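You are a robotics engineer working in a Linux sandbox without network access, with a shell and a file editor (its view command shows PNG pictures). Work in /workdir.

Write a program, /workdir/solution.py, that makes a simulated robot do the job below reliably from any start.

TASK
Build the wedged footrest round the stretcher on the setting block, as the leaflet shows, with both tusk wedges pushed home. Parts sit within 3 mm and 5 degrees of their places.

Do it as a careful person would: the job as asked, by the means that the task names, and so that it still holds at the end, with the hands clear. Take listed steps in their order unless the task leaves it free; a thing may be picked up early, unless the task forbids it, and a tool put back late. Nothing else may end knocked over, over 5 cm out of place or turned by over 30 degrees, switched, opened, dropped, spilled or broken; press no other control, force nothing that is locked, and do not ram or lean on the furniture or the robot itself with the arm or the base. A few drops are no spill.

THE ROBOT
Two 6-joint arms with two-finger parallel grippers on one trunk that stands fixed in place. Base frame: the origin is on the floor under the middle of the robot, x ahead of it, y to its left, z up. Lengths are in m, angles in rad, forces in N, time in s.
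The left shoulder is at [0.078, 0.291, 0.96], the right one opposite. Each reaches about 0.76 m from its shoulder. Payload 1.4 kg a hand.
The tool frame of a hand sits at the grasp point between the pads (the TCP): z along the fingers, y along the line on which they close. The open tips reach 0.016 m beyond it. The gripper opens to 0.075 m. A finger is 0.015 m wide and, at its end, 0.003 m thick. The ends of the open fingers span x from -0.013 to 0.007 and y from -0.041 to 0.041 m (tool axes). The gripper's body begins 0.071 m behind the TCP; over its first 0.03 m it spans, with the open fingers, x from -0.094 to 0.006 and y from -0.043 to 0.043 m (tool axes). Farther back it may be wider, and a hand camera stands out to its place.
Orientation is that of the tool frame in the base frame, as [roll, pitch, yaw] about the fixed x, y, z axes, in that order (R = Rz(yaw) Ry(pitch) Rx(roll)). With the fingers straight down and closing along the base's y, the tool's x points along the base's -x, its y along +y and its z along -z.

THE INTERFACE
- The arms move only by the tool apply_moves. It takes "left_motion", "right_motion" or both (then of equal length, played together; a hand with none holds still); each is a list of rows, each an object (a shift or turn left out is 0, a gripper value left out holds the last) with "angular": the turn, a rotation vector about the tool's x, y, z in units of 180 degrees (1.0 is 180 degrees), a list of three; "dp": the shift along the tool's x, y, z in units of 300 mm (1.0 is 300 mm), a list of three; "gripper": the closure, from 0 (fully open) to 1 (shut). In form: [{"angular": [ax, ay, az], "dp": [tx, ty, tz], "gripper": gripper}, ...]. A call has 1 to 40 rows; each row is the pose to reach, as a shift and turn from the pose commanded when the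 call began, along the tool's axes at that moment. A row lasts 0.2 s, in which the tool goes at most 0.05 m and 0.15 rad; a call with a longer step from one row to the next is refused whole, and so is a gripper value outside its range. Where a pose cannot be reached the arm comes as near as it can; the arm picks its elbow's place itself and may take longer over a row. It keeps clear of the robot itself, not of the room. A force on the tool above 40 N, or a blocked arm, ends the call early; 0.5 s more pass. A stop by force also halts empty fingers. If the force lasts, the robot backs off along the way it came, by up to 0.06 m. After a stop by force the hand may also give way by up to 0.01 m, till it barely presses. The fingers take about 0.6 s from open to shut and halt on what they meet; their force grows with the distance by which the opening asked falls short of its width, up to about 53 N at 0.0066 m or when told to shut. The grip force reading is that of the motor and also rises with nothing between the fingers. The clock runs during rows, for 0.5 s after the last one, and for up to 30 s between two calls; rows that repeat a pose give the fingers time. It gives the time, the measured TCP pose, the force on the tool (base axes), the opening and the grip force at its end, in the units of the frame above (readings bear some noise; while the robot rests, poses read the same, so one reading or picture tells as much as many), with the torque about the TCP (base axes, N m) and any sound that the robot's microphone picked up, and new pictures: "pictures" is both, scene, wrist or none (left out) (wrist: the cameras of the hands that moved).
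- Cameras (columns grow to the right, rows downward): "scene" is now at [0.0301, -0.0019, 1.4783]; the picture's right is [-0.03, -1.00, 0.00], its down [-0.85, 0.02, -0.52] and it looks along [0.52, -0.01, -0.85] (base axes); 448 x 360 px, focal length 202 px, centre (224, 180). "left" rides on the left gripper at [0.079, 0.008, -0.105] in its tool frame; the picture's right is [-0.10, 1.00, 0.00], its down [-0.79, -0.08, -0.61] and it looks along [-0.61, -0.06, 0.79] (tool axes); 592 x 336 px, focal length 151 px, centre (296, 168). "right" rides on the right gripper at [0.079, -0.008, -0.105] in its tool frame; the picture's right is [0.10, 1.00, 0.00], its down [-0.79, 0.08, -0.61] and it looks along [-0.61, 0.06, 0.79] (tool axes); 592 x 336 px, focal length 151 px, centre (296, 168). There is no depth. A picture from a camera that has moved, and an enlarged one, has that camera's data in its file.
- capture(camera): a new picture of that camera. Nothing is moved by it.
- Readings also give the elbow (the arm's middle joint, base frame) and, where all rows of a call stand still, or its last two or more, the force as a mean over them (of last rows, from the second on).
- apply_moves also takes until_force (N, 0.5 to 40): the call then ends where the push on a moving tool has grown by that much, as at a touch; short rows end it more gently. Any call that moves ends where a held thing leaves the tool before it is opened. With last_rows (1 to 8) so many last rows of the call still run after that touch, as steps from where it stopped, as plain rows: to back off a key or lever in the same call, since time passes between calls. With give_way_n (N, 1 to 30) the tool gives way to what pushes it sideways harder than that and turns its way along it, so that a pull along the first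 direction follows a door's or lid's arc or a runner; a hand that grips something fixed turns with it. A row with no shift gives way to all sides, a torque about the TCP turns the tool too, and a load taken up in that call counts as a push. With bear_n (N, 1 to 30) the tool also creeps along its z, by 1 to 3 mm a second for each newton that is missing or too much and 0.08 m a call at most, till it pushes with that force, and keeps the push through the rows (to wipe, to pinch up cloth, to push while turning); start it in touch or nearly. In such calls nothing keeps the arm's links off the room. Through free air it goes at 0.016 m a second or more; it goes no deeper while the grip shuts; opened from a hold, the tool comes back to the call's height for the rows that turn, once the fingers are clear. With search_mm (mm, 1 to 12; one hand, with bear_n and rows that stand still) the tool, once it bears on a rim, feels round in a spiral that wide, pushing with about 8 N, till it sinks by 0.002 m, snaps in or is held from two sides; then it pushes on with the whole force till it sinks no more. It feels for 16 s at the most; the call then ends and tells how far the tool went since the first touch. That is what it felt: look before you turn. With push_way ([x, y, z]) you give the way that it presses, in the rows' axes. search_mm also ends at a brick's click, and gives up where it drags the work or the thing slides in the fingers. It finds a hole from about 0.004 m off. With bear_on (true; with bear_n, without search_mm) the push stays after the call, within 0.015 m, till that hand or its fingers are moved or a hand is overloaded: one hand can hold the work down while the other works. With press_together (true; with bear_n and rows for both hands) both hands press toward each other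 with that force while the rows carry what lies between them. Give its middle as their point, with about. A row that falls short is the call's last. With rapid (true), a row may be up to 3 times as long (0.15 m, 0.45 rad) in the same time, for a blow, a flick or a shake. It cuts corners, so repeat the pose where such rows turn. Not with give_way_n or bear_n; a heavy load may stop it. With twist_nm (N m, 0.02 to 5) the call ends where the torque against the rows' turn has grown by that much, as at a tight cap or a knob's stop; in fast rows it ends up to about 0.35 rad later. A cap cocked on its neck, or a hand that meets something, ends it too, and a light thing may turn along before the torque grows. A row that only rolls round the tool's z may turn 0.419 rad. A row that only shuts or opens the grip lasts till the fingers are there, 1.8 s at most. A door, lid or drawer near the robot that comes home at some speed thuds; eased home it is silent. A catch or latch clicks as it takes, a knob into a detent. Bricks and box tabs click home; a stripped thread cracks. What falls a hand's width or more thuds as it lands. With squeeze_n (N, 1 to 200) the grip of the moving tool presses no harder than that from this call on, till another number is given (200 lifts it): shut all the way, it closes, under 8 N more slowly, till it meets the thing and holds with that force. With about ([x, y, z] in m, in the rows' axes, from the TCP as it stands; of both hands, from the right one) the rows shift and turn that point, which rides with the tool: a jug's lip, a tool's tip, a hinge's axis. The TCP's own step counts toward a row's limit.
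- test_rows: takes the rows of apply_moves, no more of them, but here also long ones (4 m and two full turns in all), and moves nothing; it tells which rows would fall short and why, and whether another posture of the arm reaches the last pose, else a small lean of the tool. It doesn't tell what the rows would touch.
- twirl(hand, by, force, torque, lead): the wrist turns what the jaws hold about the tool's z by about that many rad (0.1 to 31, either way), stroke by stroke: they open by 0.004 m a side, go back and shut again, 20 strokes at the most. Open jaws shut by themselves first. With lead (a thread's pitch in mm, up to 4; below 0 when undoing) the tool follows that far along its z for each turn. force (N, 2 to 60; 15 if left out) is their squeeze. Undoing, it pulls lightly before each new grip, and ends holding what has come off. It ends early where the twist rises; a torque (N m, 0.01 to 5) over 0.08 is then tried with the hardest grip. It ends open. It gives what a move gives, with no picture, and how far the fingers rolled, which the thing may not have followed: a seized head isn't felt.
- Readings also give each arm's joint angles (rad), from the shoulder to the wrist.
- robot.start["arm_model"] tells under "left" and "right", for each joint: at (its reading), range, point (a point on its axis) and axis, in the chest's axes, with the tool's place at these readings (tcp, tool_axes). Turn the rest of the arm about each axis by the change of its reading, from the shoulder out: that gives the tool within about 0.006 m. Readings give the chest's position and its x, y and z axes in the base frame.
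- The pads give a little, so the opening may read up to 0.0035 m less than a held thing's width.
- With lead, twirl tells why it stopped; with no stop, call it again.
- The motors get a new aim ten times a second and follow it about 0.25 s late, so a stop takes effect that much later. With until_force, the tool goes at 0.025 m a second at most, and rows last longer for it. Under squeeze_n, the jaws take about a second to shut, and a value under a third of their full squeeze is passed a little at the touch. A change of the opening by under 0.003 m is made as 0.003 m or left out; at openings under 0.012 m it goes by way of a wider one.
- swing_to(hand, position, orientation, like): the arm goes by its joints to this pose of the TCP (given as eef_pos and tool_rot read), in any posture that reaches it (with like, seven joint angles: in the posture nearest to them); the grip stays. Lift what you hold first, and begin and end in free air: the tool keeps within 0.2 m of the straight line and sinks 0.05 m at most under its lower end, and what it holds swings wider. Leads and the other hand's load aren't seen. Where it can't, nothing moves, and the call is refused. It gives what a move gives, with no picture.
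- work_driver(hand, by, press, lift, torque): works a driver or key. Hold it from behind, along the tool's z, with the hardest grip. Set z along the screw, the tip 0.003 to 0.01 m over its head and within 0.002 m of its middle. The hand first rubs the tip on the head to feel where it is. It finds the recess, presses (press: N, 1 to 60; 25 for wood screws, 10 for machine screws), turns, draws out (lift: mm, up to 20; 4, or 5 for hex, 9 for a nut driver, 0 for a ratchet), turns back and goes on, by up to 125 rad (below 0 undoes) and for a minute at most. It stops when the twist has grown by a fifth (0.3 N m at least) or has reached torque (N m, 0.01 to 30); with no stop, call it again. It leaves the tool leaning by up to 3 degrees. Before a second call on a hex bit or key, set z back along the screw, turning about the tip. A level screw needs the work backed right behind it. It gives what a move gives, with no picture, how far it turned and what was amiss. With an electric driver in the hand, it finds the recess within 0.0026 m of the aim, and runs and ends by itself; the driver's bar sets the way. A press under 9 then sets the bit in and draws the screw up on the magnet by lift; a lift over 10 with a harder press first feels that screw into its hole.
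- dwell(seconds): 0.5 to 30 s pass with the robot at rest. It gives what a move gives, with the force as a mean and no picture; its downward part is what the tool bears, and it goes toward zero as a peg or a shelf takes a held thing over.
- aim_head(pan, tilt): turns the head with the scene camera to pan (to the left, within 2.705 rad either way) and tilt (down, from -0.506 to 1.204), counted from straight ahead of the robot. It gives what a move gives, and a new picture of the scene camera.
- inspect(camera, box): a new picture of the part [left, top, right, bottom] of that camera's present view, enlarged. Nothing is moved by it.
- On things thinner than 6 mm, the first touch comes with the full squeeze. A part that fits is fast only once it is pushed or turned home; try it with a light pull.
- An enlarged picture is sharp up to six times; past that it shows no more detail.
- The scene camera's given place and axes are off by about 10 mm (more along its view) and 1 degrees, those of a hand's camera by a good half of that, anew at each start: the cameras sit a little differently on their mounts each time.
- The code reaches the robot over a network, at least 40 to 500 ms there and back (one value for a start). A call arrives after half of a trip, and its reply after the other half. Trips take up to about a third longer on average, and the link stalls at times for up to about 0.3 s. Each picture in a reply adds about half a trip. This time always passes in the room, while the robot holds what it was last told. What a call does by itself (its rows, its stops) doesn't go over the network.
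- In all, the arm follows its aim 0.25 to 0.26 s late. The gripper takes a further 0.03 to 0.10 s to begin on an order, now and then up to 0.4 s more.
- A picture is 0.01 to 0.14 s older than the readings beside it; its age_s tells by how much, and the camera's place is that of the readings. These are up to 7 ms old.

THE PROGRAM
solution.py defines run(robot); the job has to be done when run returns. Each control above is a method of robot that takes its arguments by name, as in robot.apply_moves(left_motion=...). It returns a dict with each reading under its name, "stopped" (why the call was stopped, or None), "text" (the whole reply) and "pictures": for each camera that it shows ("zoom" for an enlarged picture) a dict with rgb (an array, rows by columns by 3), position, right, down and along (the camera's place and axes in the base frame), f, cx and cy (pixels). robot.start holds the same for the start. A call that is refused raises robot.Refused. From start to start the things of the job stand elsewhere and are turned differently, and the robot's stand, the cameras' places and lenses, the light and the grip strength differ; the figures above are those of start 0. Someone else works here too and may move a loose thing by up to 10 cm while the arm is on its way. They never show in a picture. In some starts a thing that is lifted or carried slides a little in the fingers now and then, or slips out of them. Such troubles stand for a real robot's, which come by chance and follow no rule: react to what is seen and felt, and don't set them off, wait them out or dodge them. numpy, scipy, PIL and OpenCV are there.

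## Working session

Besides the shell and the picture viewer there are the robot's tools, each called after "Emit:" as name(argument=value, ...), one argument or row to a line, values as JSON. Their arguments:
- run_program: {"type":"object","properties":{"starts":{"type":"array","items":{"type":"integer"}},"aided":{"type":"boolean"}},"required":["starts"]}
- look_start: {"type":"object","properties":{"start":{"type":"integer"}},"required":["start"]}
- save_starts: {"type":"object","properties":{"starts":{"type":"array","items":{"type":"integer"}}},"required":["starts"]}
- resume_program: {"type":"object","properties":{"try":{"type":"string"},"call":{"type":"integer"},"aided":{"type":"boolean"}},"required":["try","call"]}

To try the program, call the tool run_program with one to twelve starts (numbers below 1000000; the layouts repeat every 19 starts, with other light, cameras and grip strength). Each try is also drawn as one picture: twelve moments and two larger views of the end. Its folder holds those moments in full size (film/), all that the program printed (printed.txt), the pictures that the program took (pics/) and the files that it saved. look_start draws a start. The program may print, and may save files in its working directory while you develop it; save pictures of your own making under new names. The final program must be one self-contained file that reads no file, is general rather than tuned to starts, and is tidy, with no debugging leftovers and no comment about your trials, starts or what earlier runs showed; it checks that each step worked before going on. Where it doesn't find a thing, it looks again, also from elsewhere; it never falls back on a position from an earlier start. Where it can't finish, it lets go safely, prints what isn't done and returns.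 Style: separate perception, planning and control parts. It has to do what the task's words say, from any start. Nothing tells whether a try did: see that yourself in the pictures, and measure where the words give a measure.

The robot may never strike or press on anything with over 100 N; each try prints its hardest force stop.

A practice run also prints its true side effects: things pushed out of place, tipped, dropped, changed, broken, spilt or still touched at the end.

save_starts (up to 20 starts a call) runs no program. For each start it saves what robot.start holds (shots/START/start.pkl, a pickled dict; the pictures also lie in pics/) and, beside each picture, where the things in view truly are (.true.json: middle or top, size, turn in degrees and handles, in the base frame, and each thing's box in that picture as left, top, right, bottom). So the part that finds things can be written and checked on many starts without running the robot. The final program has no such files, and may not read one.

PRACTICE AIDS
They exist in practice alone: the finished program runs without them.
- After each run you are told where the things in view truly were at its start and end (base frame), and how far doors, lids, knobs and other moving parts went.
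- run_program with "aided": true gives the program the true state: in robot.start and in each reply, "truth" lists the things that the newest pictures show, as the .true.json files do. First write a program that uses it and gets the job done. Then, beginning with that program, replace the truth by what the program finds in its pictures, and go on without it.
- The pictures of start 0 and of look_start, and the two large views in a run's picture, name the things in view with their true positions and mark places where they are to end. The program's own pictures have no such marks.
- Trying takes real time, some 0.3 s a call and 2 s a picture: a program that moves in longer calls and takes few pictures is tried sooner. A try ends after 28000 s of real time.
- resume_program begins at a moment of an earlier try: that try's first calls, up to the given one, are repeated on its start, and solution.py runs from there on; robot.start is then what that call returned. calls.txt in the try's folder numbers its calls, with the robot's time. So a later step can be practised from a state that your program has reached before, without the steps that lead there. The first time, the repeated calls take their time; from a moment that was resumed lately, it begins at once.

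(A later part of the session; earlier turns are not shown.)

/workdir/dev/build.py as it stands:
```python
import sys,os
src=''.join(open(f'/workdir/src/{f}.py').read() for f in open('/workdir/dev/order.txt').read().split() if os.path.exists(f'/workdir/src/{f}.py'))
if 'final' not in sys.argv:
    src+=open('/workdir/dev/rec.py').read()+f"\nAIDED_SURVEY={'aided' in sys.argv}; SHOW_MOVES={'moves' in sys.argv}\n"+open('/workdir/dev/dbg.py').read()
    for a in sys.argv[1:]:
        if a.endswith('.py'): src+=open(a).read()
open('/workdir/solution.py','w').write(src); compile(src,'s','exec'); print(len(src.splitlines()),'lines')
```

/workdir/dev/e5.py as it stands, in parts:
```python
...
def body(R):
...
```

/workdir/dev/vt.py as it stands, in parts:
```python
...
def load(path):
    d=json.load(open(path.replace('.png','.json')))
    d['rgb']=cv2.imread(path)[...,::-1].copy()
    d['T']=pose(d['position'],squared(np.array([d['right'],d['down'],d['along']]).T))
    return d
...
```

```bash
cd /workdir; cat src/p_plan.py
```

```text
# ======================================================================================
# Planning: grips and ways
# ======================================================================================

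PAD = 8 * MM
TRAVEL_HEIGHT = 0.905
LEAST_ROOM = 0.08
TAKE_LEANS = np.array([0, 6, -6, 12, -12, 18, -18, 24, -24]) * DEG
LEG_RUN = 60 * MM
LEG_WAY = Shape(grain=50).add_box((-10, 74), (-68, 68), (-70, 60))


def grips_of(kind):
    """All the tool's poses on a part of this kind, in the part's axes, and how far off the best hold each is."""
    yaw = 0 if kind.across is Y else np.pi / 2
    grips = [pose(hold, hand_turn(yaw + flip, tilt)) @ pose(-PAD * Z) for hold in kind.holds
             for flip in ([0, np.pi] if kind.turns == 1 else [0]) for tilt in np.arange(-90, 91, 10) * DEG]
    grips = np.array(grips)
    return grips, np.linalg.norm((grips @ pose(PAD * Z))[:, :3, 3] - kind.holds[0], axis=1)


def fill_in(corners, stride=12 * MM):
    """The poses along straight ways from corner to corner."""
    poses = list(corners[:1])
    for start, end in zip(corners, corners[1:]):
        poses += between(start, end, int(np.linalg.norm(end[:3, 3] - start[:3, 3]) / stride) + 1)
    return np.array(poses)


class Move:
    """How a part gets to a goal: by which arm and grip, and by which shifts it leaves its place.

    For the arm to reach so far, the hand may have to lean about the part's long axis: then take differs
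    from grip (both are in the part's axes), or the part arrives turned by lean.
    """

    def __init__(self, part, arm, goal, take=None, grip=None, way_out=None, lean=0 * X, cost=0.0):
        self.part, self.arm, self.goal, self.take, self.grip = part, arm, goal, take, grip
        self.way_out, self.lean, self.cost = way_out, lean, cost
        self.base, self.place, self.seat, self.gates, self.drop = None, goal, None, (), 0.0

    def into(self, base, seat=None, drop=0.0):
        """The goal is a drop over a seat on the stretcher or over a hole in the peg holder, not on the table."""
        self.base, self.seat, self.drop, self.cost = base, seat, drop, self.cost + 100 * drop
        self.place = shifted(inverse(base.world) @ self.goal, -drop * Z)
        self.gates = self.part.kind.gates if seat else [13 * MM]
        return self

    def is_awkward(self):
        return np.linalg.norm(self.lean) > 7 * DEG or abs(self.grip[0, 3]) > 90 * MM or self.drop > 6 * MM


class Planner:
    def __init__(self, rig, bench):
        self.rig, self.bench, self.trunk = rig, bench, Frame(np.eye(4), TRUNK)

    def hand_gap(self, arm, angles, opening, things):
        """For each set of angles, how much room the arm has beyond a margin that grows away from the fingertips."""
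        frames = arm.frames(angles)
        hand = np.vstack([PALM.skin, apply(arm.camera.local, CAMERA.skin),
                          *(shape.skin + sign * opening / 2 * Y for sign, shape in FINGERS.items())])
        links = [apply(frames[:, index], link.shape.skin) for index, link in enumerate(arm.links, 1)]
        points = np.concatenate([apply(frames[:, 6], hand), *links[1:]], axis=1)
        margins = np.full(points.shape[1], 12 * MM)
        margins[:len(hand)] = 1.2 * MM + 0.04 * (16 * MM - hand[:, 2])
        return (np.minimum(gaps(points, [*things, self.trunk]), points[..., 2] - TABLE) - margins).min(axis=1)

    def climb(self, arm, tool, shifts, top=TRAVEL_HEIGHT):
        """The tool's corners through the shifts and then up to the top, drawn in as far as the arm needs."""
        corners = [tool] + [shifted(tool, shift) for shift in shifts]
        inward = unit((arm.chain.base[:3, 3] - tool[:3, 3]) * (1, 1, 0))
        up = max(top - corners[-1][2, 3], 20 * MM) * Z
        tops = np.array([shifted(corners[-1], up + pull * inward) for pull in np.arange(0, 0.1, 0.01)])
        return corners + [tops[np.argmax(arm.angles_for(tops)[1] > LEAST_ROOM)]]

    def is_clear(self, arm, corners, opening, things):
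        angles, room = arm.angles_for(fill_in(corners))
        return room.min() > LEAST_ROOM and self.hand_gap(arm, angles, opening, things).min() > 0

    def ways_out(self, part, things):
        """The shifts by which the part can leave its place: straight up, or first aside."""
        load = np.vstack([apply(other.world, other.shape.skin) for other in self.bench.with_riders(part)])
        things = [thing for thing in things if not thing.rides_on(part) and thing is not part.parent]
        needed = min(3 * MM, gaps(load, things).min() - 0.5 * MM)
        height = (30 if part.parent is None else 40) * MM * Z

        def room(shifts):
            return gaps(load + shifts[:, None], things, 12 * MM).min(axis=1)

        rises = np.outer(np.arange(0, 100, 8) * MM, Z)
        if room(rises).min() > needed:
            return [[height]]
        ways = []
        for angle in np.arange(16) * np.pi / 8:
            for aside in np.outer(np.arange(15, 240, 15) * MM, rotation(angle * Z) @ part.world[:3, 0]) + 4 * MM * Z:
                if room(aside[None])[0] < needed:
                    break
                above = room(aside + rises)
                if above.min() > needed and above[4:].min() > 8 * MM:
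                    ways.append([4 * MM * Z, aside, aside + height])
                    break
        return sorted(ways, key=lambda way: np.linalg.norm(way[-1]))

    def plan(self, part, goal, way_in, arms=None, things=None, leans=(0,), stays=False):
        """The handiest move of the part to the goal pose among the things, or None. One that stays is not lifted."""
        kind, start, count = part.kind, part.world, len(part.kind.symmetries)
        things = self.bench.things() if things is None else things
        others = [thing for thing in things if not thing.rides_on(part)]
        grips, off_centre = grips_of(kind)
        take_leans = TAKE_LEANS if kind in (RAIL, TREAD) else (0,)
        options = []
        for arm in arms or self.rig.arms:
            takes, take_costs = self.stances(arm, start, kind, grips, take_leans, 30 * MM)
            gives, give_costs = self.stances(arm, goal, kind, grips, leans, way_in[-1][2])
            totals = take_costs.min(axis=1) + give_costs.min(axis=1) + off_centre * 25
            options += [(totals[index], arm, grips[index], takes[index], take_costs[index], gives[index], give_costs[index])
                        for index in np.flatnonzero(np.isfinite(totals))]
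        ways_out = self.ways_out(part, things) if options and not stays else [[30 * MM * Z]]

        def handy(arm, tools, costs, opening, obstacles):
            ranked = np.argsort(costs)[:min(14, np.isfinite(costs).sum())]
            return ranked[self.hand_gap(arm, arm.angles_for(tools[ranked])[0], opening, obstacles) > 0]

        best, least = None, np.inf
        for total, arm, grip, takes, take_costs, gives, give_costs in sorted(options, key=lambda option: option[0]):
            if total > least - 0.05 or not ways_out:
                break
            take_options = handy(arm, takes, take_costs, kind.opening, things)
            give = next((index for index in (handy(arm, gives, give_costs, kind.width + 6 * MM, others) if len(take_options) else ())
                         if self.is_clear(arm, self.climb(arm, gives[index], way_in), kind.width, others)
                         and self.is_clear(arm, self.climb(arm, gives[index], [20 * MM * Z]), kind.width + 6 * MM, others)),
                        None)
            take, way_out = next(((index, way) for index in (() if give is None else take_options)
                                  if self.is_clear(arm, self.climb(arm, takes[index], [30 * MM * Z]), kind.opening, things)
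                                  for way in ways_out
                                  if self.is_clear(arm, self.climb(arm, takes[index], way), kind.width, others)), (None, None))
            cost = np.inf if take is None else total + take_costs[take] - take_costs.min() + give_costs[give] - give_costs.min()
            if cost < least:
                own, other = kind.symmetries[take % count], kind.symmetries[give % count]
                best, least = Move(part, arm, goal @ other @ inverse(own), inverse(start) @ takes[take], own @ grip,
                                   way_out, leans[give // count] * goal[:3, 0], cost), cost
        return best

    def stances(self, arm, place, kind, grips, leans, rise):
        """For each grip, the tool's poses on a part at this place, and how awkward each is for the arm."""
        places = [turned_about(place, place[:3, 3], lean * place[:3, 0]) @ kind.symmetries for lean in leans]
        tools = np.concatenate(places) @ grips[:, None]
        room = np.minimum(arm.angles_for(tools)[1], arm.angles_for(pose(rise * Z) @ tools)[1])
        tilt = np.arctan2(-tools[..., 2, 0], -tools[..., 2, 2])
        costs = np.abs(tilt - 10 * DEG) + 4 * np.maximum(0.4 - room, 0) + 25 * np.repeat(np.abs(leans), len(kind.symmetries))
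        return tools, np.where((room > LEAST_ROOM) & (np.abs(tilt) < 75 * DEG), costs, np.inf)

    def plan_fitting(self, part, seat, things=None):
        """The move that brings a part to the seat or, if it is a leg, before its tenon."""
        kind, stretcher = part.kind, self.bench.stretcher
        goal = stretcher.world @ place_of(*seat)
        if kind is LEG:
            outward = LEG_RUN * goal[:3, 0]
            way_in, stays = [outward, outward + 30 * MM * Z], part is self.bench.occupant(seat)
            move = self.plan(part, goal, way_in, [self.rig.arms[seat[1] > 0]], things, stays=stays)
            return move and move.into(stretcher, seat)
        leans = np.array([0, 2, 4, 6, 9]) * DEG if kind in (RAIL, TREAD) else (0,)
        for drop in kind.drops:
            move = self.plan(part, shifted(goal, drop * Z), [(kind.gates[0] - drop + 12 * MM) * Z], things=things, leans=leans)
            if move:
                return move.into(stretcher, seat, drop)
        return None

    def plan_press(self, seat):
        """The arm, and its tool's pose on the part, with which the shut fingertips best push it down into its seat."""
        bench, kind, place = self.bench, seat[0], place_of(*seat)
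        part, alongs = bench.occupant(seat), {WEDGE: (2, 5), PEG: (0,)}.get(kind, (0, -40, 40, -80, 80))
        points = apply(place, [(along * MM, 0, kind.shape.high[2]) for along in alongs])
        points = apply(bench.stretcher.world, points + bench.stray_of(seat, points))
        yaws = yaw_of(bench.stretcher.world) + np.arange(0, 360, 15) * DEG
        stances = list(itertools.product(points, yaws, np.arange(-10, 51, 10) * DEG))
        tools = np.array([pose(point, hand_turn(yaw, tilt)) @ pose(-16 * MM * Z) for point, yaw, tilt in stances])
        costs = np.array([abs(tilt) - 100 * point[2] for point, _, tilt in stances])
        others, options = [thing for thing in bench.things() if thing is not part], []
        for arm in self.rig.arms:
            room = np.minimum(*(arm.angles_for(pose(height * Z) @ tools)[1] for height in (-0.06, 0.04)))
            options += [(cost + 4 * max(0.4 - spare, 0), arm, tool)
                        for cost, tool, spare in zip(costs, tools, room) if spare > LEAST_ROOM]
        for _, arm, tool in sorted(options, key=lambda option: option[0]):
            if self.is_clear(arm, self.climb(arm, shifted(tool, -bench.height_in(seat) * Z), [30 * MM * Z]), 3 * MM, others):
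                return arm, inverse(part.world) @ tool
        raise Trouble(f"the fingertips do not get at the {part.name}")

    def is_handy(self, part, seat):
        move = self.plan_fitting(part, seat)
        return move is not None and not move.is_awkward()

    def to_come(self, kinds):
        """The parts of these kinds as they will stand in the footrest."""
        return [Frame(place_of(*seat), seat[0].shape, self.bench.stretcher) for seat in SEATS if seat[0] in kinds]

    def site(self):
        """The room that the legs need to slide on."""
        return [Frame(place_of(LEG, end), LEG_WAY, self.bench.stretcher) for end in SIGNS]

    def can_serve(self, parts, seats):
        """Whether the parts can be shared out so that one can be brought to each seat."""
        possible = functools.cache(lambda part, seat: self.plan_fitting(part, seat) is not None)
        return any(all(map(possible, order, seats)) for order in itertools.permutations(parts))

    def can_take(self, part, things=None):
        leans = TAKE_LEANS if part.kind in (RAIL, TREAD) else (0,)
        return self.plan(part, part.world, [30 * MM * Z], things=things, leans=leans) is not None

    def stays_handy(self, part):
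        """Whether the part, or what it holds, can still be taken when the footrest has grown beside it."""
        bench = self.bench
        if part.kind is LEG:
            return self.can_serve(bench.loose(LEG), bench.open_seats(LEG))
        things = [thing for thing in bench.things() if thing not in bench.loose(LEG)]
        if part.kind is not HOLDER:
            return self.can_take(part, things + self.to_come((LEG, WEDGE, RAIL, TREAD)))
        return all(self.can_take(rider, things + self.to_come([LEG] if rider.kind is WEDGE else [LEG, WEDGE, RAIL]))
                   for rider in bench.with_riders(part) if rider is not part)

    def in_the_way(self, part):
        return gaps(apply(part.world, part.shape.skin), self.site()).min() < 7 * MM

    def free_spots(self, part):
        """Where the part can be left, the nearest first: each a pose and the frame in which it is given.

        Pegs and wedges go into the holder, other parts on the bare table, clear of all things and of the
        site. The peg holder is no part of the footrest, so it gets only as far as a nudge.
        """
        bench, nudge = self.bench, part.kind is HOLDER
        if part.kind in IN_HOLDER:
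            taken = [other.local[0, 3] for other in bench.parts if other.parent is bench.holder and other is not part]
            return [(place, bench.holder) for place in IN_HOLDER[part.kind]
                    if all(abs(place[0, 3] - along) > 15 * MM for along in taken)]
        start = bench.holder_home if nudge else part.world
        reach, pitch, turns = (38 * MM, 6 * MM, np.arange(-20, 21, 4)) if nudge else (0.6, 25 * MM, np.arange(-90, 90, 15))
        shifts = np.arange(-(reach // pitch), reach // pitch + 1) * pitch
        steps = np.array([step for step in itertools.product(shifts, shifts, turns * DEG) if np.hypot(*step[:2]) < reach])
        steps = steps[np.argsort(np.hypot(steps[:, 0], steps[:, 1]) + 0.06 * np.abs(steps[:, 2]))]
        spots = axis_turns(2, steps[:, 2] + yaw_of(start))
        spots[:, :3, 3] = np.c_[start[:2, 3] + steps[:, :2], np.full(len(steps), part.kind.lies_at)]
        outline = np.unique(np.round(part.shape.skin * (1, 1, 0) / (10 * MM)), axis=0, return_index=True)[1]
        points, table = apply(spots, part.shape.skin[outline]), bench.table
        cells = np.clip(np.round(table.cells(points)).astype(int), 0, (len(table.YS) - 1, len(table.XS) - 1))
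        on_table = nudge | (table.bare[cells[..., 1], cells[..., 0]].min(axis=1) > 15 * MM)
        spots, points = spots[on_table], points[on_table]
        others = [thing for thing in bench.things() if not thing.rides_on(part)] + self.site()
        others += [] if nudge else self.to_come([TREAD])
        clear = gaps(points, others).min(axis=1) if len(spots) else np.zeros(0)
        margins = (12 * MM, 8 * MM, 4 * MM) if nudge else (30 * MM, 15 * MM)
        return [(spot, None) for least in margins for spot in spots[clear > least]]

    def plan_shift(self, part, good):
        """A move of the part to a free spot, for which good() holds when the part lies there."""
        tried, apart = [], {HOLDER: 12, PEG: 1, WEDGE: 1}.get(part.kind, 45) * MM
        for spot, base in self.free_spots(part) if self.can_take(part) else ():
            ends = apply(spot, part.shape.box_corners())
            if any(np.abs(ends - other).max() < apart for other in tried):
                continue
            tried.append(ends)
            with part.imagined(spot, base):
                suits, goal = good(), part.world
            move = suits and self.plan(part, goal, [30 * MM * Z])
            if move:
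                return move.into(base) if base else move
            if len(tried) > 120:
                break
        return None

    def plan_return(self, arm):
        """A move that leaves the held part where it came from or at another free spot, with the grip as it is."""
        part, origin = arm.held, arm.origin
        others = [thing for thing in self.bench.things() if not thing.rides_on(part)]
        with part.imagined(origin.local, origin.parent):
            spots = self.free_spots(part)[:600]
            if origin.parent is None and part.kind not in IN_HOLDER and not self.in_the_way(part):
                spots.insert(0, (origin.local, None))
        for (spot, base), symmetry in itertools.product(spots, part.kind.symmetries):
            goal = Frame(spot, parent=base).world @ symmetry
            if self.is_clear(arm, self.climb(arm, goal @ inverse(part.local), [30 * MM * Z]), arm.opening + 8 * MM, others):
                return Move(part, arm, goal).into(base) if base else Move(part, arm, goal)
        raise Trouble(f"there is no spot to put the {part.name} down")

    def route(self, arm, tool, opening):
        """Joint angles that lead the arm, with what it holds, to the tool pose."""
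        end, room = arm.angles_for(tool)
        if room < 0:
            raise Trouble(f"the {arm.side} arm does not reach that far")
        held = self.bench.with_riders(arm.hand)
        things = [thing for thing in self.bench.things() if thing not in held] + self.rig.other(arm).all_parts()
        load = [apply(inverse(arm.hand.world) @ part.world, part.shape.skin[::3]) for part in held]

        def slack(vias):
            corners = [arm.angles, *vias, end]
            angles = np.vstack([np.linspace(a, b, int(np.abs(b - a).max() / 0.06) + 2) for a, b in zip(corners, corners[1:])])
            tools = arm.frames(angles)[:, 6]
            free = self.hand_gap(arm, angles, opening, things)
            for skin in load:
                points = apply(tools, skin)
                free = np.minimum(free, np.minimum(gaps(points, [*things, self.trunk]), points[..., 2] - TABLE).min(axis=1))
            way = np.r_[0, np.cumsum(np.linalg.norm(np.diff(tools[:, :3, 3], axis=0), axis=1))]
            wanted = np.minimum(np.minimum(free[0] + 0.1 * way, free[-1] + 0.1 * (way[-1] - way)) - 3 * MM, 18 * MM)
            return (free - wanted).min(), (free - min(free[0], free[-1], 3 * MM)).min()

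        random, best = np.random.default_rng(0), (-np.inf, None)
        ends = arm.frames(np.array([arm.angles, end]))[:, 6]
        for attempt in range(150):
            vias = []
            if attempt:
                shifts = random.uniform((-0.12, -0.06, 0), (0.03, 0.06, 0.14), (2, 3)) * min(1, 0.3 + attempt / 15)
                vias, room = arm.angles_for(np.array([shifted(*pair) for pair in zip(ends, shifts)]))
                if room.min() < LEAST_ROOM:
                    continue
            spare, least = slack(vias)
            if spare >= 0:
                return [*vias, end]
            if least >= -1 * MM and spare > best[0]:
                best = spare, [*vias, end]
        if best[1] is None:
            raise Trouble(f"no free way for the {arm.side} arm")
        return best[1]
```

```bash
cd /workdir; cat src/r_skill.py
```

```text
# ======================================================================================
# Control: taking, carrying and seating parts
# ======================================================================================

class Skills:
    PECKS = np.array([(0, 0), (0, 0), (0.8, 0), (-0.8, 0), (0, 0.8), (0, -0.8), (0, 0), (1.2, 1.2), (-1.2, -1.2)]) * MM

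    def __init__(self, rig, bench, eyes, planner):
        self.rig, self.bench, self.eyes, self.planner = rig, bench, eyes, planner

    def go(self, arm, tool, opening=None):
        route = self.planner.route(arm, tool, max(arm.opening, opening or 0))
        self.rig.travel({arm: route}, opening)

    def go_over(self, arm, tool, height, opening=None, top=TRAVEL_HEIGHT):
        """To the upper end of the way that leads down to the tool pose. The other hand makes room if it can."""
        other = self.rig.other(arm)
        if other.held is None:
            self.park(other)
        self.go(arm, self.planner.climb(arm, tool, [height * Z], top)[-1], opening)

    @staticmethod
    def resting_pose(arm):
        return pose((0.15, arm.sign * 0.55, 1.0), hand_turn(arm.sign * 60 * DEG, 0))

    def park(self, arm):
        if np.linalg.norm(difference(self.resting_pose(arm), arm.hand.world)[:3]) > 0.05:
            self.go(arm, self.resting_pose(arm))

    def see(self, arm, focus, close=(), **options):
        lost = self.eyes.look(arm, focus, close, **options)
        if lost:
            raise Trouble(f"the {lost[0].name} is not where it was")

    def follow(self, arm, corners):
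        """Along the corners: slowly while near things, faster on the last stretch."""
        arm.lag = np.zeros(6)
        for corner in corners[:-1]:
            self.rig.move({arm: corner}, 6 * MM)
        self.rig.move({arm: corners[-1]}, 20 * MM)

    def settle(self, arm, tool, tolerance, shake=1.0):
        """To the tool pose through free air, and again till the hand is on the upright line through it."""
        for _ in range(5):
            self.rig.move({arm: tool}, 5 * MM, shake=shake)
            if arm.miss(tool) < tolerance and abs(arm.hand.world[2, 3] - tool[2, 3]) < 2.5 * MM:
                break

    def grasp(self, move):
        """Find the part from above, go down to it and shut the fingers on it."""
        arm, part, kind = move.arm, move.part, move.part.kind
        base, planned = part.parent or part, part.world

        def tool(height=0):
            return shifted(part.world @ move.take, height * Z)

        self.go_over(arm, tool(), 30 * MM, kind.opening)
        self.see(arm, corners_of(base, part), doubts={base: 3, part: 3})
        above = corners_of(part)[:, 2].max() - apply(tool(), 16 * MM * Z)[2]
        if np.abs(corners_of(part) - apply(planned, kind.shape.box_corners())).max() > 12 * MM:
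            raise Trouble(f"the {kind.name} has been moved")
        self.rig.move({arm: tool(above + 12 * MM)}, 15 * MM)
        self.see(arm, corners_of(base, part), [corners_of(part)] * (base is not part), doubts={base: 1, part: 1})
        self.settle(arm, tool(above + 6 * MM), 2 * MM, shake=0)
        self.rig.move({arm: tool()}, 5 * MM, shake=0.8)
        if arm.miss(tool()) > 1.5 * MM or abs(arm.hand.world[2, 3] - tool()[2, 3]) > 1.5 * MM:
            self.rig.move({arm: tool()}, 5 * MM, shake=0.8)
        if arm.hand.world[2, 3] > tool(4 * MM)[2, 3]:
            raise Trouble(f"the fingers do not get down to the {kind.name}")
        self.rig.set_opening([arm], 0)
        if not -4.5 * MM < arm.opening - kind.width < 2 * MM:
            raise Trouble(f"the fingers missed the {kind.name}")
        self.take_over(arm, part)

    def take_over(self, arm, part):
        """The part rides in the hand from now on, flat between the pads."""
        arm.origin = Frame(part.local, parent=part.parent)
        part.attach(arm.hand)
        across = part.local[:3, :3] @ part.kind.across
        if part.kind is PEG:
            across = unit(Y - part.local[:3, 2] * part.local[1, 2])
        local = turned_about(part.local, np.zeros(3), np.cross(across, Y) * np.sign(across[1]))
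        part.local, arm.held = shifted(local, -local[1, 3] * Y), part

    def pick(self, move):
        arm, part = move.arm, move.part
        self.grasp(move)
        hanging = arm.hand.world[2, 3] - corners_of(part)[:, 2].min()
        top = max(TRAVEL_HEIGHT, TABLE + 0.095 + hanging)
        self.follow(arm, self.planner.climb(arm, arm.hand.world, move.way_out, top)[1:])
        self.see(arm, corners_of(part))

    def release(self, arms, parent=None):
        """Stop pushing, then open the fingers a little."""
        opening = max(arm.opening for arm in arms) + 8 * MM
        for arm in arms:
            arm.held.attach(parent)
            arm.held, arm.lag = None, np.zeros(6)
        self.rig.move({arm: arm.hand.world for arm in arms}, 5 * MM, HELD)
        self.rig.set_opening(arms, opening)

    def withdraw(self, arm):
        self.follow(arm, self.planner.climb(arm, arm.hand.world, [30 * MM * Z])[1:])

    def stand(self, arm, place, anchor=None):
        """Bring the held part down on the table at the place, which may be given in an anchor's axes."""
        part = arm.held
        near = [part, anchor] if anchor else [part]

        def tool(height=0):
            return shifted((anchor.world @ place if anchor else place) @ inverse(part.local), height * Z)

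        self.go_over(arm, tool(), 30 * MM, top=tool(0.09)[2, 3])
        self.see(arm, corners_of(*near))
        self.rig.move({arm: tool(16 * MM)}, 10 * MM)
        self.see(arm, corners_of(*near), scene=bool(anchor))
        self.settle(arm, tool(5 * MM), 1.2 * MM)
        for _ in range(4):
            self.rig.move({arm: tool(-2 * MM)}, 3 * MM, shake=0.8)
            if arm.hand.world[2, 3] < tool(1 * MM)[2, 3]:
                break

    def leave_on_table(self, arm):
        part = arm.held
        self.release([arm])
        part.local = upright((*part.local[:2, 3], part.kind.lies_at), yaw_of(part.local))
        self.withdraw(arm)

    def deliver(self, move):
        if move.base:
            self.insert(move)
        else:
            self.stand(move.arm, move.goal)
            self.leave_on_table(move.arm)
            self.see(move.arm, corners_of(move.part), doubts={move.part: 3})

    def retire(self, arm):
        """Whatever went before: leave the arm parked, with nothing in its hand."""
        if not arm.anchored:
            self.rig.anchor(arm)
        if arm.held:
            self.rig.set_opening([arm], 0)
        part = arm.held
        if part and arm.opening < part.kind.width - 4.5 * MM:
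            part.attach(None)
            arm.held = None
        elif part and corners_of(part)[:, 2].min() < TABLE + 7 * MM:
            self.leave_on_table(arm)
        elif not part and arm.opening > 3 * MM:
            self.rig.set_opening([arm], min(arm.opening + 6 * MM, FULL_OPENING))
        if arm.held or arm.hand.world[2, 3] < TRAVEL_HEIGHT - 10 * MM:
            self.withdraw(arm)
        if arm.held:
            self.deliver(self.planner.plan_return(arm))
        self.park(arm)

    def leg_tool(self, arm, seat, out):
        """The tool pose with the held leg so far out from its seat."""
        return self.bench.stretcher.world @ shifted(seat, np.sign(seat[0, 3]) * out * X) @ inverse(arm.held.local)

    def leg_error(self, arm, seat):
        """How far the held leg is from its seat: outward, across and upward."""
        error = apply(inverse(self.bench.stretcher.world), arm.held.world[:3, 3]) - seat[:3, 3]
        return error * (np.sign(seat[0, 3]), 1, 1)

    def slide(self, tools, squeeze=0, free=LEVEL):
        """Move legs that stand on the table, bearing on it lightly and toward the stretcher's middle."""
        middle = self.bench.stretcher.world[:3, 3]
        forces = {arm: -0.7 * Z + squeeze * unit((middle - arm.held.world[:3, 3]) * (1, 1, 0)) for arm in tools}
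        for arm, tool in tools.items():
            if arm.hand.world[2, 3] > tool[2, 3] + 1 * MM:
                arm.lag[2] = max(arm.lag[2] - 1.5 * MM, -8 * MM)
        self.rig.move(tools, 3 * MM, free, forces, shake=1)

    def thread_leg(self, arm, seat):
        """Stand the held leg before the tenon and slide it over the tenon's end."""
        stretcher, leg = self.bench.stretcher, arm.held
        if leg is self.bench.occupant((LEG, np.sign(seat[0, 3]), 0)):
            if self.leg_error(arm, seat)[0] < 47 * MM:
                return
        else:
            self.stand(arm, shifted(seat, np.sign(seat[0, 3]) * LEG_RUN * X), stretcher)
        for _ in range(5):
            self.slide({arm: self.leg_tool(arm, seat, 56 * MM)})
            self.see(arm, corners_of(leg, stretcher), slack=1.5, scene=True)
            for _ in range(5):
                _, across, up = self.leg_error(arm, seat)
                if abs(across) < 0.7 * MM and up < 1 * MM:
                    break
                self.slide({arm: self.leg_tool(arm, seat, 55 * MM)})
            for out in (50, 45, 40):
                self.slide({arm: self.leg_tool(arm, seat, out * MM)})
            self.see(arm, corners_of(leg, stretcher), doubts={stretcher: 4}, slack=1.5, scene=True)
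            if self.leg_error(arm, seat)[0] < 47 * MM:
                return
            arm.lag[:2] = 0
        raise Trouble("a leg does not go on its tenon")

    def close_legs(self, seats):
        """Both hands slide their legs up to the shoulders and leave the stretcher in the middle of its block."""
        stretcher, block = self.bench.stretcher, self.bench.block.world
        legs, ends = [arm.held for arm in seats], np.sign([seat[0, 3] for seat in seats.values()])
        axis, astray = block[:3, 0], np.zeros(2)

        def tools(out):
            drift = apply(inverse(block), stretcher.world[:3, 3])[0]
            return {arm: shifted(self.leg_tool(arm, seat, out), -(drift + offset) * axis)
                    for (arm, seat), offset in zip(seats.items(), astray)}

        def measure():
            places = self.eyes.along_block(legs)
            astray[:] = places - [apply(inverse(block), leg.world[:3, 3])[0] for leg in legs]
            return places * ends - abs(place_of(LEG, 1)[0, 3])

        for out in np.array([28, 16, 7]) * MM:
            if any(self.leg_error(arm, seat)[0] > out for arm, seat in seats.items()):
                self.slide(tools(out))
        for arm in seats:
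            self.see(arm, corners_of(arm.held, stretcher), doubts={stretcher: 4}, slack=1.5, scene=True)
        measure()
        self.slide(tools(3 * MM))
        for attempt in range(6):
            for _ in range(2):
                self.slide(tools(0), 2 + 0.5 * attempt)
                common = np.mean([arm.lag[:3] @ axis for arm in seats])
                for arm in seats:
                    arm.lag[:3] += (common - arm.lag[:3] @ axis) * axis
            outs = measure()
            if outs.sum() < 1.5 * MM and np.ptp(outs) < 1.8 * MM:
                break
        for arm in seats:
            self.see(arm, corners_of(arm.held, stretcher), doubts={stretcher: 4}, slack=2, scene=True)
        self.release(list(seats), stretcher)
        for arm in seats:
            self.withdraw(arm)
            self.see(arm, corners_of(*legs), doubts={leg: 3 for leg in legs}, scene=True)

    def sink(self, arm, tool, gate, look):
        """Lower the held part through the opening at the gate's height. If it lands on the rim, try anew."""
        for attempt, offset in enumerate(self.PECKS):
            self.settle(arm, tool(gate + 4 * MM), 0.9 * MM)
            if attempt % 2 == 0:
                look()
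            if arm.miss(tool(gate + 4 * MM, offset)) > 0.9 * MM:
                self.settle(arm, tool(gate + 4 * MM, offset), 0.9 * MM)
            for depth, shake in ((8, 1), (12, 1.6)):
                self.rig.move({arm: tool(gate - depth * MM, offset)}, 2.5 * MM, 0.5 * LEVEL, shake=shake)
                if arm.hand.world[2, 3] < tool(gate - 4.5 * MM)[2, 3]:
                    return
        raise Trouble(f"the {arm.held.name} does not go into its seat")

    def drive(self, arm, seat, tool, look):
        """Bear down on the part in the seat, harder and harder, till it is home."""
        for force in (2.5, 3.7, 5, 6.5, 8.5, 11) if seat[0] is WEDGE else (3, 7, 12):
            self.rig.move({arm: tool(0)}, 6 * MM, 0.5 * LEVEL, {arm: -force * Z}, shake=0.6)
            look(slack=1.5)
            if self.bench.height_in(seat) < 0.7 * MM:
                break

    def recentre(self, arm):
        """If the footrest has crept along its block, draw it back by the held part, which sits in it."""
        stretcher, axis = self.bench.stretcher, self.bench.block.world[:3, 0]
        astray = self.eyes.along_block([stretcher])[0]
        way = -np.sign(astray)
        tool = shifted(arm.hand.world, -astray * axis)
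        for force in np.arange(1, 7, 0.3) if abs(astray) > 1.4 * MM else ():
            self.rig.move({arm: tool}, 5 * MM, HELD, {arm: way * force * axis}, shake=0.8)
            if way * self.eyes.along_block([stretcher])[0] > -0.7 * MM:
                break

    def insert(self, move):
        """Lower the held part into its seat, let go of it and see that it is down."""
        arm, part, kind, base, place = move.arm, move.part, move.part.kind, move.base, move.place
        pivot = place[:3, 3] + (move.gates[0] + kind.shape.low[2]) * Z
        lean = move.lean @ base.world[:3, :3]

        def tool(height, offset=(0, 0)):
            raised = turned_about(shifted(place, np.r_[offset, height]), pivot, lean)
            entry = self.bench.entry(move.seat, height) if move.seat else np.zeros(6)
            return base.world @ stepped(raised, entry) @ inverse(part.local)

        def look(**options):
            site = apply(base.world @ place, kind.shape.box_corners())
            close = [np.vstack([site, corners_of(part)])] * (kind in (WEDGE, PEG))
            self.see(arm, corners_of(part, *self.bench.with_riders(base)), close, **{"scene": True, **options})

        self.go_over(arm, tool(move.drop), move.gates[0] - move.drop + 14 * MM)
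        look(scene=False)
        self.rig.move({arm: tool(move.gates[0] + 12 * MM)}, 6 * MM)
        for gate in move.gates:
            self.sink(arm, tool, gate, look)
        self.rig.move({arm: tool(move.drop or -4 * MM)}, 4 * MM, 0.5 * LEVEL, shake=1)
        if kind is WEDGE and move.seat and not move.drop:
            self.drive(arm, move.seat, tool, look)
        if kind in (RAIL, TREAD) and move.seat[2] < 0:
            self.recentre(arm)
        self.release([arm], base)
        part.local = place
        self.withdraw(arm)
        look(doubts={part: 3, base: 2})

    def press(self, seat, arm, stance):
        """Push down with the shut fingertips on the part in the seat. The stance is the tool's pose on it."""
        part = self.bench.occupant(seat)

        def tool(height):
            return shifted(part.world @ stance, height * Z)

        def look(**options):
            self.see(arm, corners_of(part, *self.bench.fitted(LEG)), [corners_of(part)], doubts={part: 2}, **options)

        self.go_over(arm, tool(0), 30 * MM, 0)
        look()
        self.settle(arm, tool(22 * MM), 2 * MM, shake=0)
        look(scene=True)
        if self.bench.height_in(seat) > 1 * MM:
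            self.settle(arm, tool(5 * MM), 1.2 * MM)
            self.rig.move({arm: tool(-5 * MM)}, 3 * MM, 0.5 * LEVEL, shake=1)
            self.drive(arm, seat, tool, look)
            self.rig.move({arm: tool(0)}, 8 * MM, HELD)
        self.withdraw(arm)
        look(scene=True)
```

```bash
cd /workdir; cat src/s_job.py; cat dev/rec.py dev/dbg.py dev/x3.py
```

```text
# ======================================================================================
# Planning: the steps of the leaflet
# ======================================================================================

class Job:
    TRIES = 3

    def __init__(self, robot):
        self.rig, self.bench = Rig(robot), Bench()
        self.eyes, self.planner = Eyes(self.rig, self.bench), Planner(self.rig, self.bench)
        self.skills = Skills(self.rig, self.bench, self.eyes, self.planner)

    def prepare(self):
        bench = self.bench
        for arm in self.rig.arms:
            self.eyes.calibrate(arm)
        self.rig.travel({arm: [arm.angles_for(self.skills.resting_pose(arm))[0]] for arm in self.rig.arms})
        self.eyes.aim_head()
        bench.table = self.eyes.map_table()
        bench.leaflets = bench.table.find_leaflets()
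        self.seek([part for part in bench.parts if part.parent is None])
        self.eyes.level_head(bench.table)
        if bench.stretcher.world[0, 1] < 0:
            bench.stretcher.local = bench.stretcher.local @ STRETCHER.symmetries[1]
        bench.block.local, bench.holder_home = bench.stretcher.world, bench.holder.world
        bench.table.mark_bare(bench.parts)

    def seek(self, missing):
        bench = self.bench
        left = find_parts(bench.table, missing, bench.things())
        if left:
            raise Trouble(f"the {left[0].name} is not to be seen")
        if bench.holder in missing:
            bench.holder_home = bench.holder.world

    def take_stock(self):
        """With both hands out of the way, see where everything is now."""
        bench = self.bench
        for arm in self.rig.arms:
            self.skills.retire(arm)
        bench.table = self.eyes.map_table()
        self.seek(self.eyes.review(bench.table, [part for part in bench.parts if part.parent is None]))
        bench.table.mark_bare(bench.parts)

    def shift(self, part, good):
        """Put a part down elsewhere, so that good() holds. Tells whether there was such a spot."""
        move = self.planner.plan_shift(part, good)
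        if move:
            self.skills.pick(move)
            self.skills.deliver(move)
        return move is not None

    def uncover(self, part):
        """If a neighbour keeps the fingers from the part, put that neighbour elsewhere."""
        bench, planner, skin = self.bench, self.planner, apply(part.world, part.shape.skin)
        neighbours = [other for other in bench.parts if other.parent is None and other not in (part, bench.stretcher)]
        for other in sorted(neighbours, key=lambda other: gaps(skin, [other], 0.2).min())[:3]:
            if planner.can_take(part):
                break
            if planner.can_take(part, [thing for thing in bench.things() if not thing.rides_on(other)]):
                self.shift(other, lambda: planner.stays_handy(other) and planner.can_take(part))

    def clear_site(self):
        bench, planner = self.bench, self.planner
        for part in (*bench.loose(RAIL), *bench.loose(TREAD), bench.holder):
            if planner.in_the_way(part) or not planner.stays_handy(part):
                self.uncover(part)
                if not self.shift(part, lambda: planner.stays_handy(part)) and planner.in_the_way(part):
                    if not self.shift(part, lambda: True):
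                        raise Trouble(f"the {part.name} can't be got out of the way")

    def choose(self, seat):
        """The handiest move of a loose part to this seat. If there is none that is handy, a part is first laid better."""
        bench, planner, kind = self.bench, self.planner, seat[0]
        others = [other for other in SEATS if other[0] is kind and other != seat]
        parts = [part for part in bench.loose(kind) if part not in map(bench.occupant, others)]
        later = [other for other in others if not bench.occupant(other)]
        moves = sorted(filter(None, (planner.plan_fitting(part, seat) for part in parts)), key=lambda move: move.cost)
        handy = [move for move in moves if not move.is_awkward()]
        if handy:
            return next((move for move in handy
                         if planner.can_serve([part for part in parts if part is not move.part], later)), handy[0])
        for part in parts:
            self.uncover(part)
            suits = functools.partial(planner.is_handy, part, seat)
            if suits() or self.shift(part, suits) or (part.parent and not moves and self.shift(part.parent, suits)):
                moves = list(filter(None, [planner.plan_fitting(part, seat)]))
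                break
        if not moves:
            raise Trouble(f"there is no way to bring a {kind.name} to its place")
        return moves[0]

    def fit_legs(self):
        self.clear_site()
        places = {}
        for arm in self.rig.arms:
            seat = (LEG, -arm.sign, 0)
            leg = self.bench.occupant(seat)
            move = self.planner.plan_fitting(leg, seat) if leg else self.choose(seat)
            if move is None:
                raise Trouble("the fingers do not get at a leg")
            places[arm] = move.place
            if leg:
                self.skills.grasp(move)
            else:
                self.skills.pick(move)
            self.skills.thread_leg(arm, move.place)
        self.skills.close_legs(places)

    def fit(self, seat, afresh):
        """Fill the seat. A part that sits there badly is pressed down or, to begin afresh, taken out and put in again."""
        bench, part = self.bench, self.bench.occupant(seat)
        if seat[0] is LEG:
            self.fit_legs()
            return
        move = self.choose(seat) if part is None else afresh and self.planner.plan_fitting(part, seat)
        if move:
            self.skills.pick(move)
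            self.skills.insert(move)
        if not bench.is_done(seat) or (seat[0] is WEDGE and bench.height_in(seat) > 1.2 * MM):
            self.skills.press(seat, *self.planner.plan_press(seat))

    def build(self):
        self.prepare()
        self.carry_on()

    def carry_on(self):
        failures, troubled = dict.fromkeys(SEATS, 0), False
        while self.bench.open_seats() and max(failures.values()) < self.TRIES:
            seat = self.bench.open_seats()[0]
            try:
                if troubled:
                    self.take_stock()
                troubled = False
                self.fit(seat, failures[seat] % 2 == 1)
                if not self.bench.is_done(seat):
                    raise Trouble(f"a {seat[0].name} does not sit in its place")
            except Trouble as trouble:
                print("Trouble:", trouble)
                failures[seat], troubled = failures[seat] + 1, True
        for arm in self.rig.arms:
            self.skills.retire(arm)


def run(robot):
    try:
        Job(robot).build()
    except Trouble as trouble:
        print("Not done:", trouble)


import pickle as _pickle, time as _time, zlib as _zlib
np.set_printoptions(precision=4, suppress=True, linewidth=170)
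class Rec:
    """dev only: records every call"""
    def __init__(s, robot):
        s.r=robot; s.start=robot.start; s.Refused=robot.Refused; s.log=[]; s.tag={}; s.note('start',{},robot.start)
    def note(s,name,kw,r):
        d={k:v for k,v in r.items() if k!='pictures'}
        d['pictures']={c:{k:(cv2.imencode('.png',np.ascontiguousarray(v[...,:3]))[1] if k=='rgb' else v) for k,v in p.items()} for c,p in (r.get('pictures') or {}).items()}
        s.log.append(dict(name=name,kw=kw,r=d,tag=dict(getattr(s,'tag',{}))))
    def __getattr__(s,name):
        f=getattr(s.r,name)
        def call(**kw):
            r=f(**kw); s.note(name,kw,r); return r
        return call
    def save(s): _pickle.dump(s.log,open('log.pkl','wb'))


import sys as _sys, traceback as _tb
_G={}
def _overlay(fit,view):
    im=view.rgb[...,::-1].copy()
    for e in fit.edges:
        if e.view is view and hasattr(e,'found'):
            for p,ww in zip(e.pixels,e.misses(1.2)[1]):
                cv2.circle(im,(int(p[0]*16),int(p[1]*16)),14,(0,200,0) if ww>0.45 else (255,0,255),-1,cv2.LINE_AA,4)
    return im
def _six(d): return np.round(np.r_[d[:3]*1e3,d[3:]/DEG],1)
def _wrap(cls,name,before=None,after=None):
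    f=getattr(cls,name)
    def g(self,*a,**k):
        c=before(self,*a,**k) if before else None
        r=f(self,*a,**k)
        if after: after(self,r,c,*a,**k)
        return r
    setattr(cls,name,g)
def _n(): return len(_G['rec'].log)-1
def _save(fit,tag=''):
    ims=[_overlay(fit,v) for v in fit.views]; h=max(i.shape[0] for i in ims)
    cv2.imwrite(f'ov_{_n():04d}{tag}.jpg',np.hstack([np.pad(i,((0,h-i.shape[0]),(0,0),(0,0))) for i in ims]),[cv2.IMWRITE_JPEG_QUALITY,85])
def _after_look(self,lost,t0,arm,*a,**k):
    fit=self.last
    _save(fit)
    _G.setdefault('looks',[]).append(dict(n=_n(),arm=arm.side,hand=arm.hand.local,mount=arm.camera.local,opening=arm.opening,head=stepped(self.head.local,fit.unknowns[self.head]@fit.state[fit.part_of(self.head)]) if self.head in fit.unknowns else None,
        cams=['scene' if v.camera is self.head else 'hand' for v in fit.views],screens=[[f.world for f in a.all_parts()] for a in self.rig.arms],
        parts=[(p.name,p.world,'hand' if p.parent is arm.hand else 'other' if p.parent is not None and not isinstance(p.parent,Part) else p.parent and p.parent.name) for p in self.bench.parts]))
    sup=' '.join(f'{p.name[:3]}:{fit.support(p)[0]:.2f}/{fit.support(p)[1]}' for p in fit.things if fit.support(p)[1])
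    mv=' '.join(f'{f.name[:3]}{_six(difference(f.local,fit.starts[f]))}' for f in fit.unknowns if f.name and np.abs(_six(difference(f.local,fit.starts[f]))).max()>1.2)
    print(f'[{_n()}] look {arm.side[0]} hand{_six(difference(arm.hand.local,fit.starts[arm.hand]))} {sup} | {mv} {'LOST '+str([p.name for p in lost]) if lost else ''} ({_time.time()-t0:.1f}s)')
_wrap(Eyes,'look',lambda *a,**k:_time.time(),_after_look)
def _after_move(self,r,c,tools,*a,**k):
    if _G.get('moves'): print(f'[{_n()}]   move',*[f'{arm.side[0]} err{_six(difference(arm.hand.world,t))} lag{_six(arm.lag)}' for arm,t in tools.items()])
_wrap(Rig,'move',None,_after_move)
_wrap(Rig,'set_opening',None,lambda s,r,c,arms,o:print(f'[{_n()}] opening',o,[a.opening for a in arms]))
_wrap(Eyes,'calibrate',None,lambda s,r,c,arm:print('mount',arm.side,_six(difference(arm.camera.local,arm.given_mount))))
def _after_plan(self,m,t0,*a,**k):
    part=m.part
    if _G.get('quiet') or not m: return
    t=m and m.part.world@m.grip; g=m and m.goal@m.grip
    print(f'[{_n()}] plan',part.name,np.round(part.world[:3,3]*1e3),m and (m.arm.side,np.round(m.grip[:3,3]*1e3),'tilt',round(np.arctan2(-t[2,0],-t[2,2])/DEG),'yaw',round(yaw_of(t@pose(turn=POINTING_DOWN))/DEG),round(yaw_of(g@pose(turn=POINTING_DOWN))/DEG),'lean',round(np.linalg.norm(m.lean)/DEG),len(m.way_out),'drop',round(m.drop*1e3)),f'({_time.time()-t0:.1f}s)')
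_wrap(Job,'choose',lambda *a,**k:_time.time(),_after_plan)
def _after_along(self,r,c,parts): _save(self.last); print(f'[{_n()}] along',np.round(r*1e3,1),'est',[round(apply(inverse(self.bench.block.world),p.world[:3,3])[0]*1e3,1) for p in parts],[round(self.last.support(p)[0],2) for p in parts],_truth('leg board'))
_wrap(Eyes,'along_block',None,_after_along)
def _truth(name):
    for l in _G['rec'].log[::-1]:
        if l['r'].get('pictures') and 'truth' in l['r']: return [[round(c*1e3) for c in t['centre']]+[t['yaw'],t['tilt']] for t in l['r']['truth'] if t['name']==name]
def _say(cls,name): _wrap(cls,name,lambda s,*a,**k:print(f'[{_n()}] >>',name,*[getattr(x,'side',None) or getattr(x,'name',None) or (round(x*1e3) if isinstance(x,float) else '') for x in a]))
for _f in 'stand thread_leg close_legs sink press retire deliver drive recentre'.split(): _say(Skills,_f)
_say(Job,'take_stock'); _say(Job,'shift')
_wrap(Planner,'plan_press',None,lambda s,r,c,*a:print('   press with',r[0].side,'tilt',round(np.arctan2(-r[1][2,0],-r[1][2,2])/DEG)))
def _after_fit(self,r,c,seat,afresh):
    kind,end,side=seat
    p=min(self.bench.fitted(kind),key=lambda p:self.bench.misfit(p,place_of(kind,end,side))[0]); d,a=self.bench.misfit(p,place_of(kind,end,side))
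    print(f'[{_n()}] FITTED',kind.name,end,side,np.round((p.local[:3,3]-place_of(kind,end,side)[:3,3])*1e3,1),round(a/DEG,1),f'{_time.time()-_G["t0"]:.0f}s',_truth('tusk wedge') if kind is WEDGE else '')
_wrap(Job,'fit',None,_after_fit)
KINDS={'leg board':LEG,'tenoned stretcher':STRETCHER,'notched rail':RAIL,'tread board':TREAD,'peg holder':HOLDER,'tusk wedge':WEDGE,'walnut peg':PEG}
_run=run
def run(robot):
    _sys.stdout=open('dbg.txt','w',buffering=1); _G['rec']=R=Rec(robot); _G['moves']=SHOW_MOVES; t=_G['t0']=_time.time()
    try: _run(R)
    except Exception: print(_tb.format_exc())
    finally:
        R.save(); _pickle.dump(_G.get('looks',[]),open('looks.pkl','wb')); print('END',_n(),round(_time.time()-t))

def _run(robot):
    rig=Rig(robot); out=[]; rng=np.random.default_rng(0)
    rig.travel({arm:[arm.angles_for(Skills.resting_pose(arm))[0]] for arm in rig.arms})
    while len(out)<260:
        arm=rig.arms[len(out)%2]
        y=arm.sign*rng.uniform(-0.08,0.6); z=rng.choice([0.76,0.77,0.8,0.86,0.92,0.98]); tilt=rng.uniform(-25,55)*DEG
        yaw=np.arctan2(y-arm.sign*0.291,0.25)+rng.uniform(-110,110)*DEG*rng.choice([0.4,1])
        tools=np.array([pose((x,y,z),hand_turn(yaw,tilt)) for x in np.arange(0.44,0.125,-0.008)])
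        ang,room=arm.chain.solve(tools); ok=room>0.03
        if not ok[0]: continue
        n=len(ok) if ok.all() else int(np.argmin(ok))
        if n<12: continue
        steps=inverse(arm.command)@tools[:n]
        rows=[{"dp":(s[:3,3]/0.3).tolist(),"angular":(rotation_vector(s[:3,:3])/np.pi).tolist()} for s in steps]
        try: t=robot.test_rows(**{arm.side+'_motion':rows})['text']
        except robot.Refused as e: t='REFUSED '+str(e)
        out.append((arm.side,tools[:n],t))
    _pickle.dump(out,open('body.pkl','wb'))
```

```bash
cd /workdir; python3 dev/build.py moves; python3 - <<'E'
import pickle,collections,re
o=pickle.load(open('runs/018_start0/body.pkl','rb'))
print(len(o))
for s,t,x in o[:6]: print(s,len(t),x[:600]); print()
c=collections.Counter(re.sub(r'[-\d.]+','#',x)[:200] for s,t,x in o)
for k,v in c.most_common(12): print(v,k)
E
```

```text
2199 lines
260
left 40 left hand would fall short: row 39, 40 (row 39: the arm would meet the robot's body; short by 0.007 m and 0.0 rad; no clear posture reaches the last pose from here; it does with the tool turned by [-0.262, 0.017, 0.0] rad about the base axes)

right 40 every row is in reach

left 40 every row is in reach

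right 40 right hand would fall short: row 27, 28, 29, 30, 31, 32, 33, 34, 35, 36, 37, 38, 39, 40 (row 27: the arm would meet the robot's body; short by 0.004 m and 0.0 rad; no clear posture reaches the last pose from here)

left 34 left hand would fall short: row 32, 33, 34 (row 32: the arm would meet the robot's body; short by 0.009 m and 0.0 rad; no clear posture reaches the last pose from here; it does with the tool turned by [-0.419, 0.314, 0.0] rad about the base axes)

right 40 right hand would fall short: row 36, 37, 38, 39, 40 (row 36: the arm would meet the robot's body; short by 0.005 m and 0.0 rad; no clear posture reaches the last pose from here; it does with the tool turned by [0.017, 0.244, -0.087] rad about the base axes)

77 every row is in reach
11 right hand would fall short: row #, #, #, #, #, #, #, #, # (row #: the arm would meet the robot's body; short by # m and # rad; no clear posture reaches the last pose from here)
10 left hand would fall short: row #, #, #, #, #, #, #, #, #, # (row #: the arm would meet the robot's body; short by # m and # rad; no clear posture reaches the last pose from here)
9 right hand would fall short: row #, #, #, #, #, #, #, #, #, # (row #: the arm would meet the robot's body; short by # m and # rad; no clear posture reaches the last pose from here)
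8 left hand would fall short: row #, #, #, #, #, #, #, #, # (row #: the arm would meet the robot's body; short by # m and # rad; no clear posture reaches the last pose from here)
7 left hand would fall short: row #, #, #, #, #, #, #, #, #, #, #, #, # (row #: the arm would meet the robot's body; short by # m and # rad; no clear posture reaches the last pose from here)
6 left hand would fall short: row #, #, #, #, #, #, # (row #: the arm would meet the robot's body; short by # m and # rad; no clear posture reaches the last pose from here)
5 right hand would fall short: row #, #, #, #, #, #, #, #, #, #, #, #, #, #, #, #, #, #, #, #, #, #, #, #, #, #, #, #, #, #, #, #, #, #, #, #, #, #, #, # (row #: joint # at its end (# is at the shoulder
5 left hand would fall short: row #, #, #, #, #, #, #, # (row #: the arm would meet the robot's body; short by # m and # rad; no clear posture reaches the last pose from here)
5 right hand would fall short: row #, #, #, #, #, #, #, # (row #: the arm would meet the robot's body; short by # m and # rad; no clear posture reaches the last pose from here)
4 left hand would fall short: row #, #, #, #, #, # (row #: the arm would meet the robot's body; short by # m and # rad; no clear posture reaches the last pose from here)
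4 right hand would fall short: row #, #, #, #, #, #, #, #, #, #, #, # (row #: the arm would meet the robot's body; short by # m and # rad; no clear posture reaches the last pose from here)
```

```bash
cd /workdir; sed -n 1,40p dev/t17.py; python3 - <<'E'
import pickle,collections,re,numpy as np
o=pickle.load(open('runs/018_start0/body.pkl','rb'))
c=collections.Counter(re.findall(r'\(row \d+: ([^;]*)',x)[0] if 'short' in x else x[:50] for s,t,x in o)
print(c)
E
```

```text
import json,pickle,time,sys
exec(open('/workdir/solution.py').read())
def layout(s):
    t=json.load(open(f'/workdir/shots/{s}/pics/000_scene.true.json'))['things']
    for h in ('left','right'):
        for x in json.load(open(f'/workdir/shots/{s}/pics/000_{h}.true.json'))['things']:
            if not any(x['centre']==y['centre'] for y in t): t.append(x)
    return t
class Fake:
    def __init__(s,st): s.start=st; s.log=[0]
class FakeTable(TableMap):
    def __init__(s,st):
        P=s.points(0)-st[:3,3]; ok=(P[...,0]>-0.27)&(P[...,0]<0.3)&(P[...,1]>-0.52)&(P[...,1]<0.47)
        s.bare=cv2.distanceTransform(ok.astype(np.uint8),cv2.DIST_L2,3)*s.CELL
def make(s):
    _G['rec']=F=Fake(pickle.load(open(f'/workdir/shots/{s}/start.pkl','rb'))); J=Job(F); b=J.bench; T=layout(s); used=[]
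    P=lambda t:upright(t['centre'],t['yaw']*DEG)
    for p in b.parts:
        if p.parent is None:
            c=[t for t in T if KINDS.get(t['name']) is p.kind and t not in used]
            if c: p.local=P(c[0]); used.append(c[0])
            else:
                a,c=[P(t) for t in T if t['name']=='tusk wedge']; p.local=upright(np.r_[(a[:2,3]+c[:2,3])/2-0.0028*a[:2,0],0.749],yaw_of(a))
    st=b.block.local=b.stretcher.world; b.table=FakeTable(st)
    b.leaflets=[Frame(upright((st[0,3]+0.16,st[1,3],0.74),0),Shape(grain=100).add_solid([(x,y,z) for x,z in ((0,0),(95,275),(200,275),(200,0)) for y in (-250,250)]))]
    b.leaflets=[]
    if s<10:
        L=pickle.load(open(f'/workdir/runs/014_start{s+19}/log.pkl','rb')); D=lambda p:dict(p,rgb=cv2.imdecode(p['rgb'],1)); w=D(L[6]['r']['pictures']['scene']); h=Frame(camera_pose(w))
        b.table=TableMap(View(w,h),[View(D(l['r']['pictures']['zoom']),h) for l in L[7:15]]); b.leaflets=b.table.find_leaflets(); b.table.mark_bare(b.parts)
    def put(m): print('   SHIFT',m.part.name,m.arm.side,'lean',round(np.linalg.norm(difference(m.take,m.grip)[3:])/DEG),np.round(m.way_out[-1]*1e3),_six(difference(m.goal,m.part.world))[[0,1,5]]); m.part.local,m.part.parent=m.place,m.base
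    def pick(m): J.m=m
    J.skills.pick=pick; J.skills.deliver=put; b.holder_home=b.holder.world
    return J
if __name__=='__main__':
  _G['quiet']=True
  for s in map(int,sys.argv[1:]):
    J=make(s); b=J.bench; st=b.stretcher; t0=time.time(); out=[]
    try:
        J.clear_site(); t1=time.time()-t0
        for seat in [SEATS[1],SEATS[0]]+SEATS[2:]:
Counter({"the arm would meet the robot's body": 176, 'every row is in reach': 77, 'joint 6 at its end (1 is at the shoulder)': 7})
```

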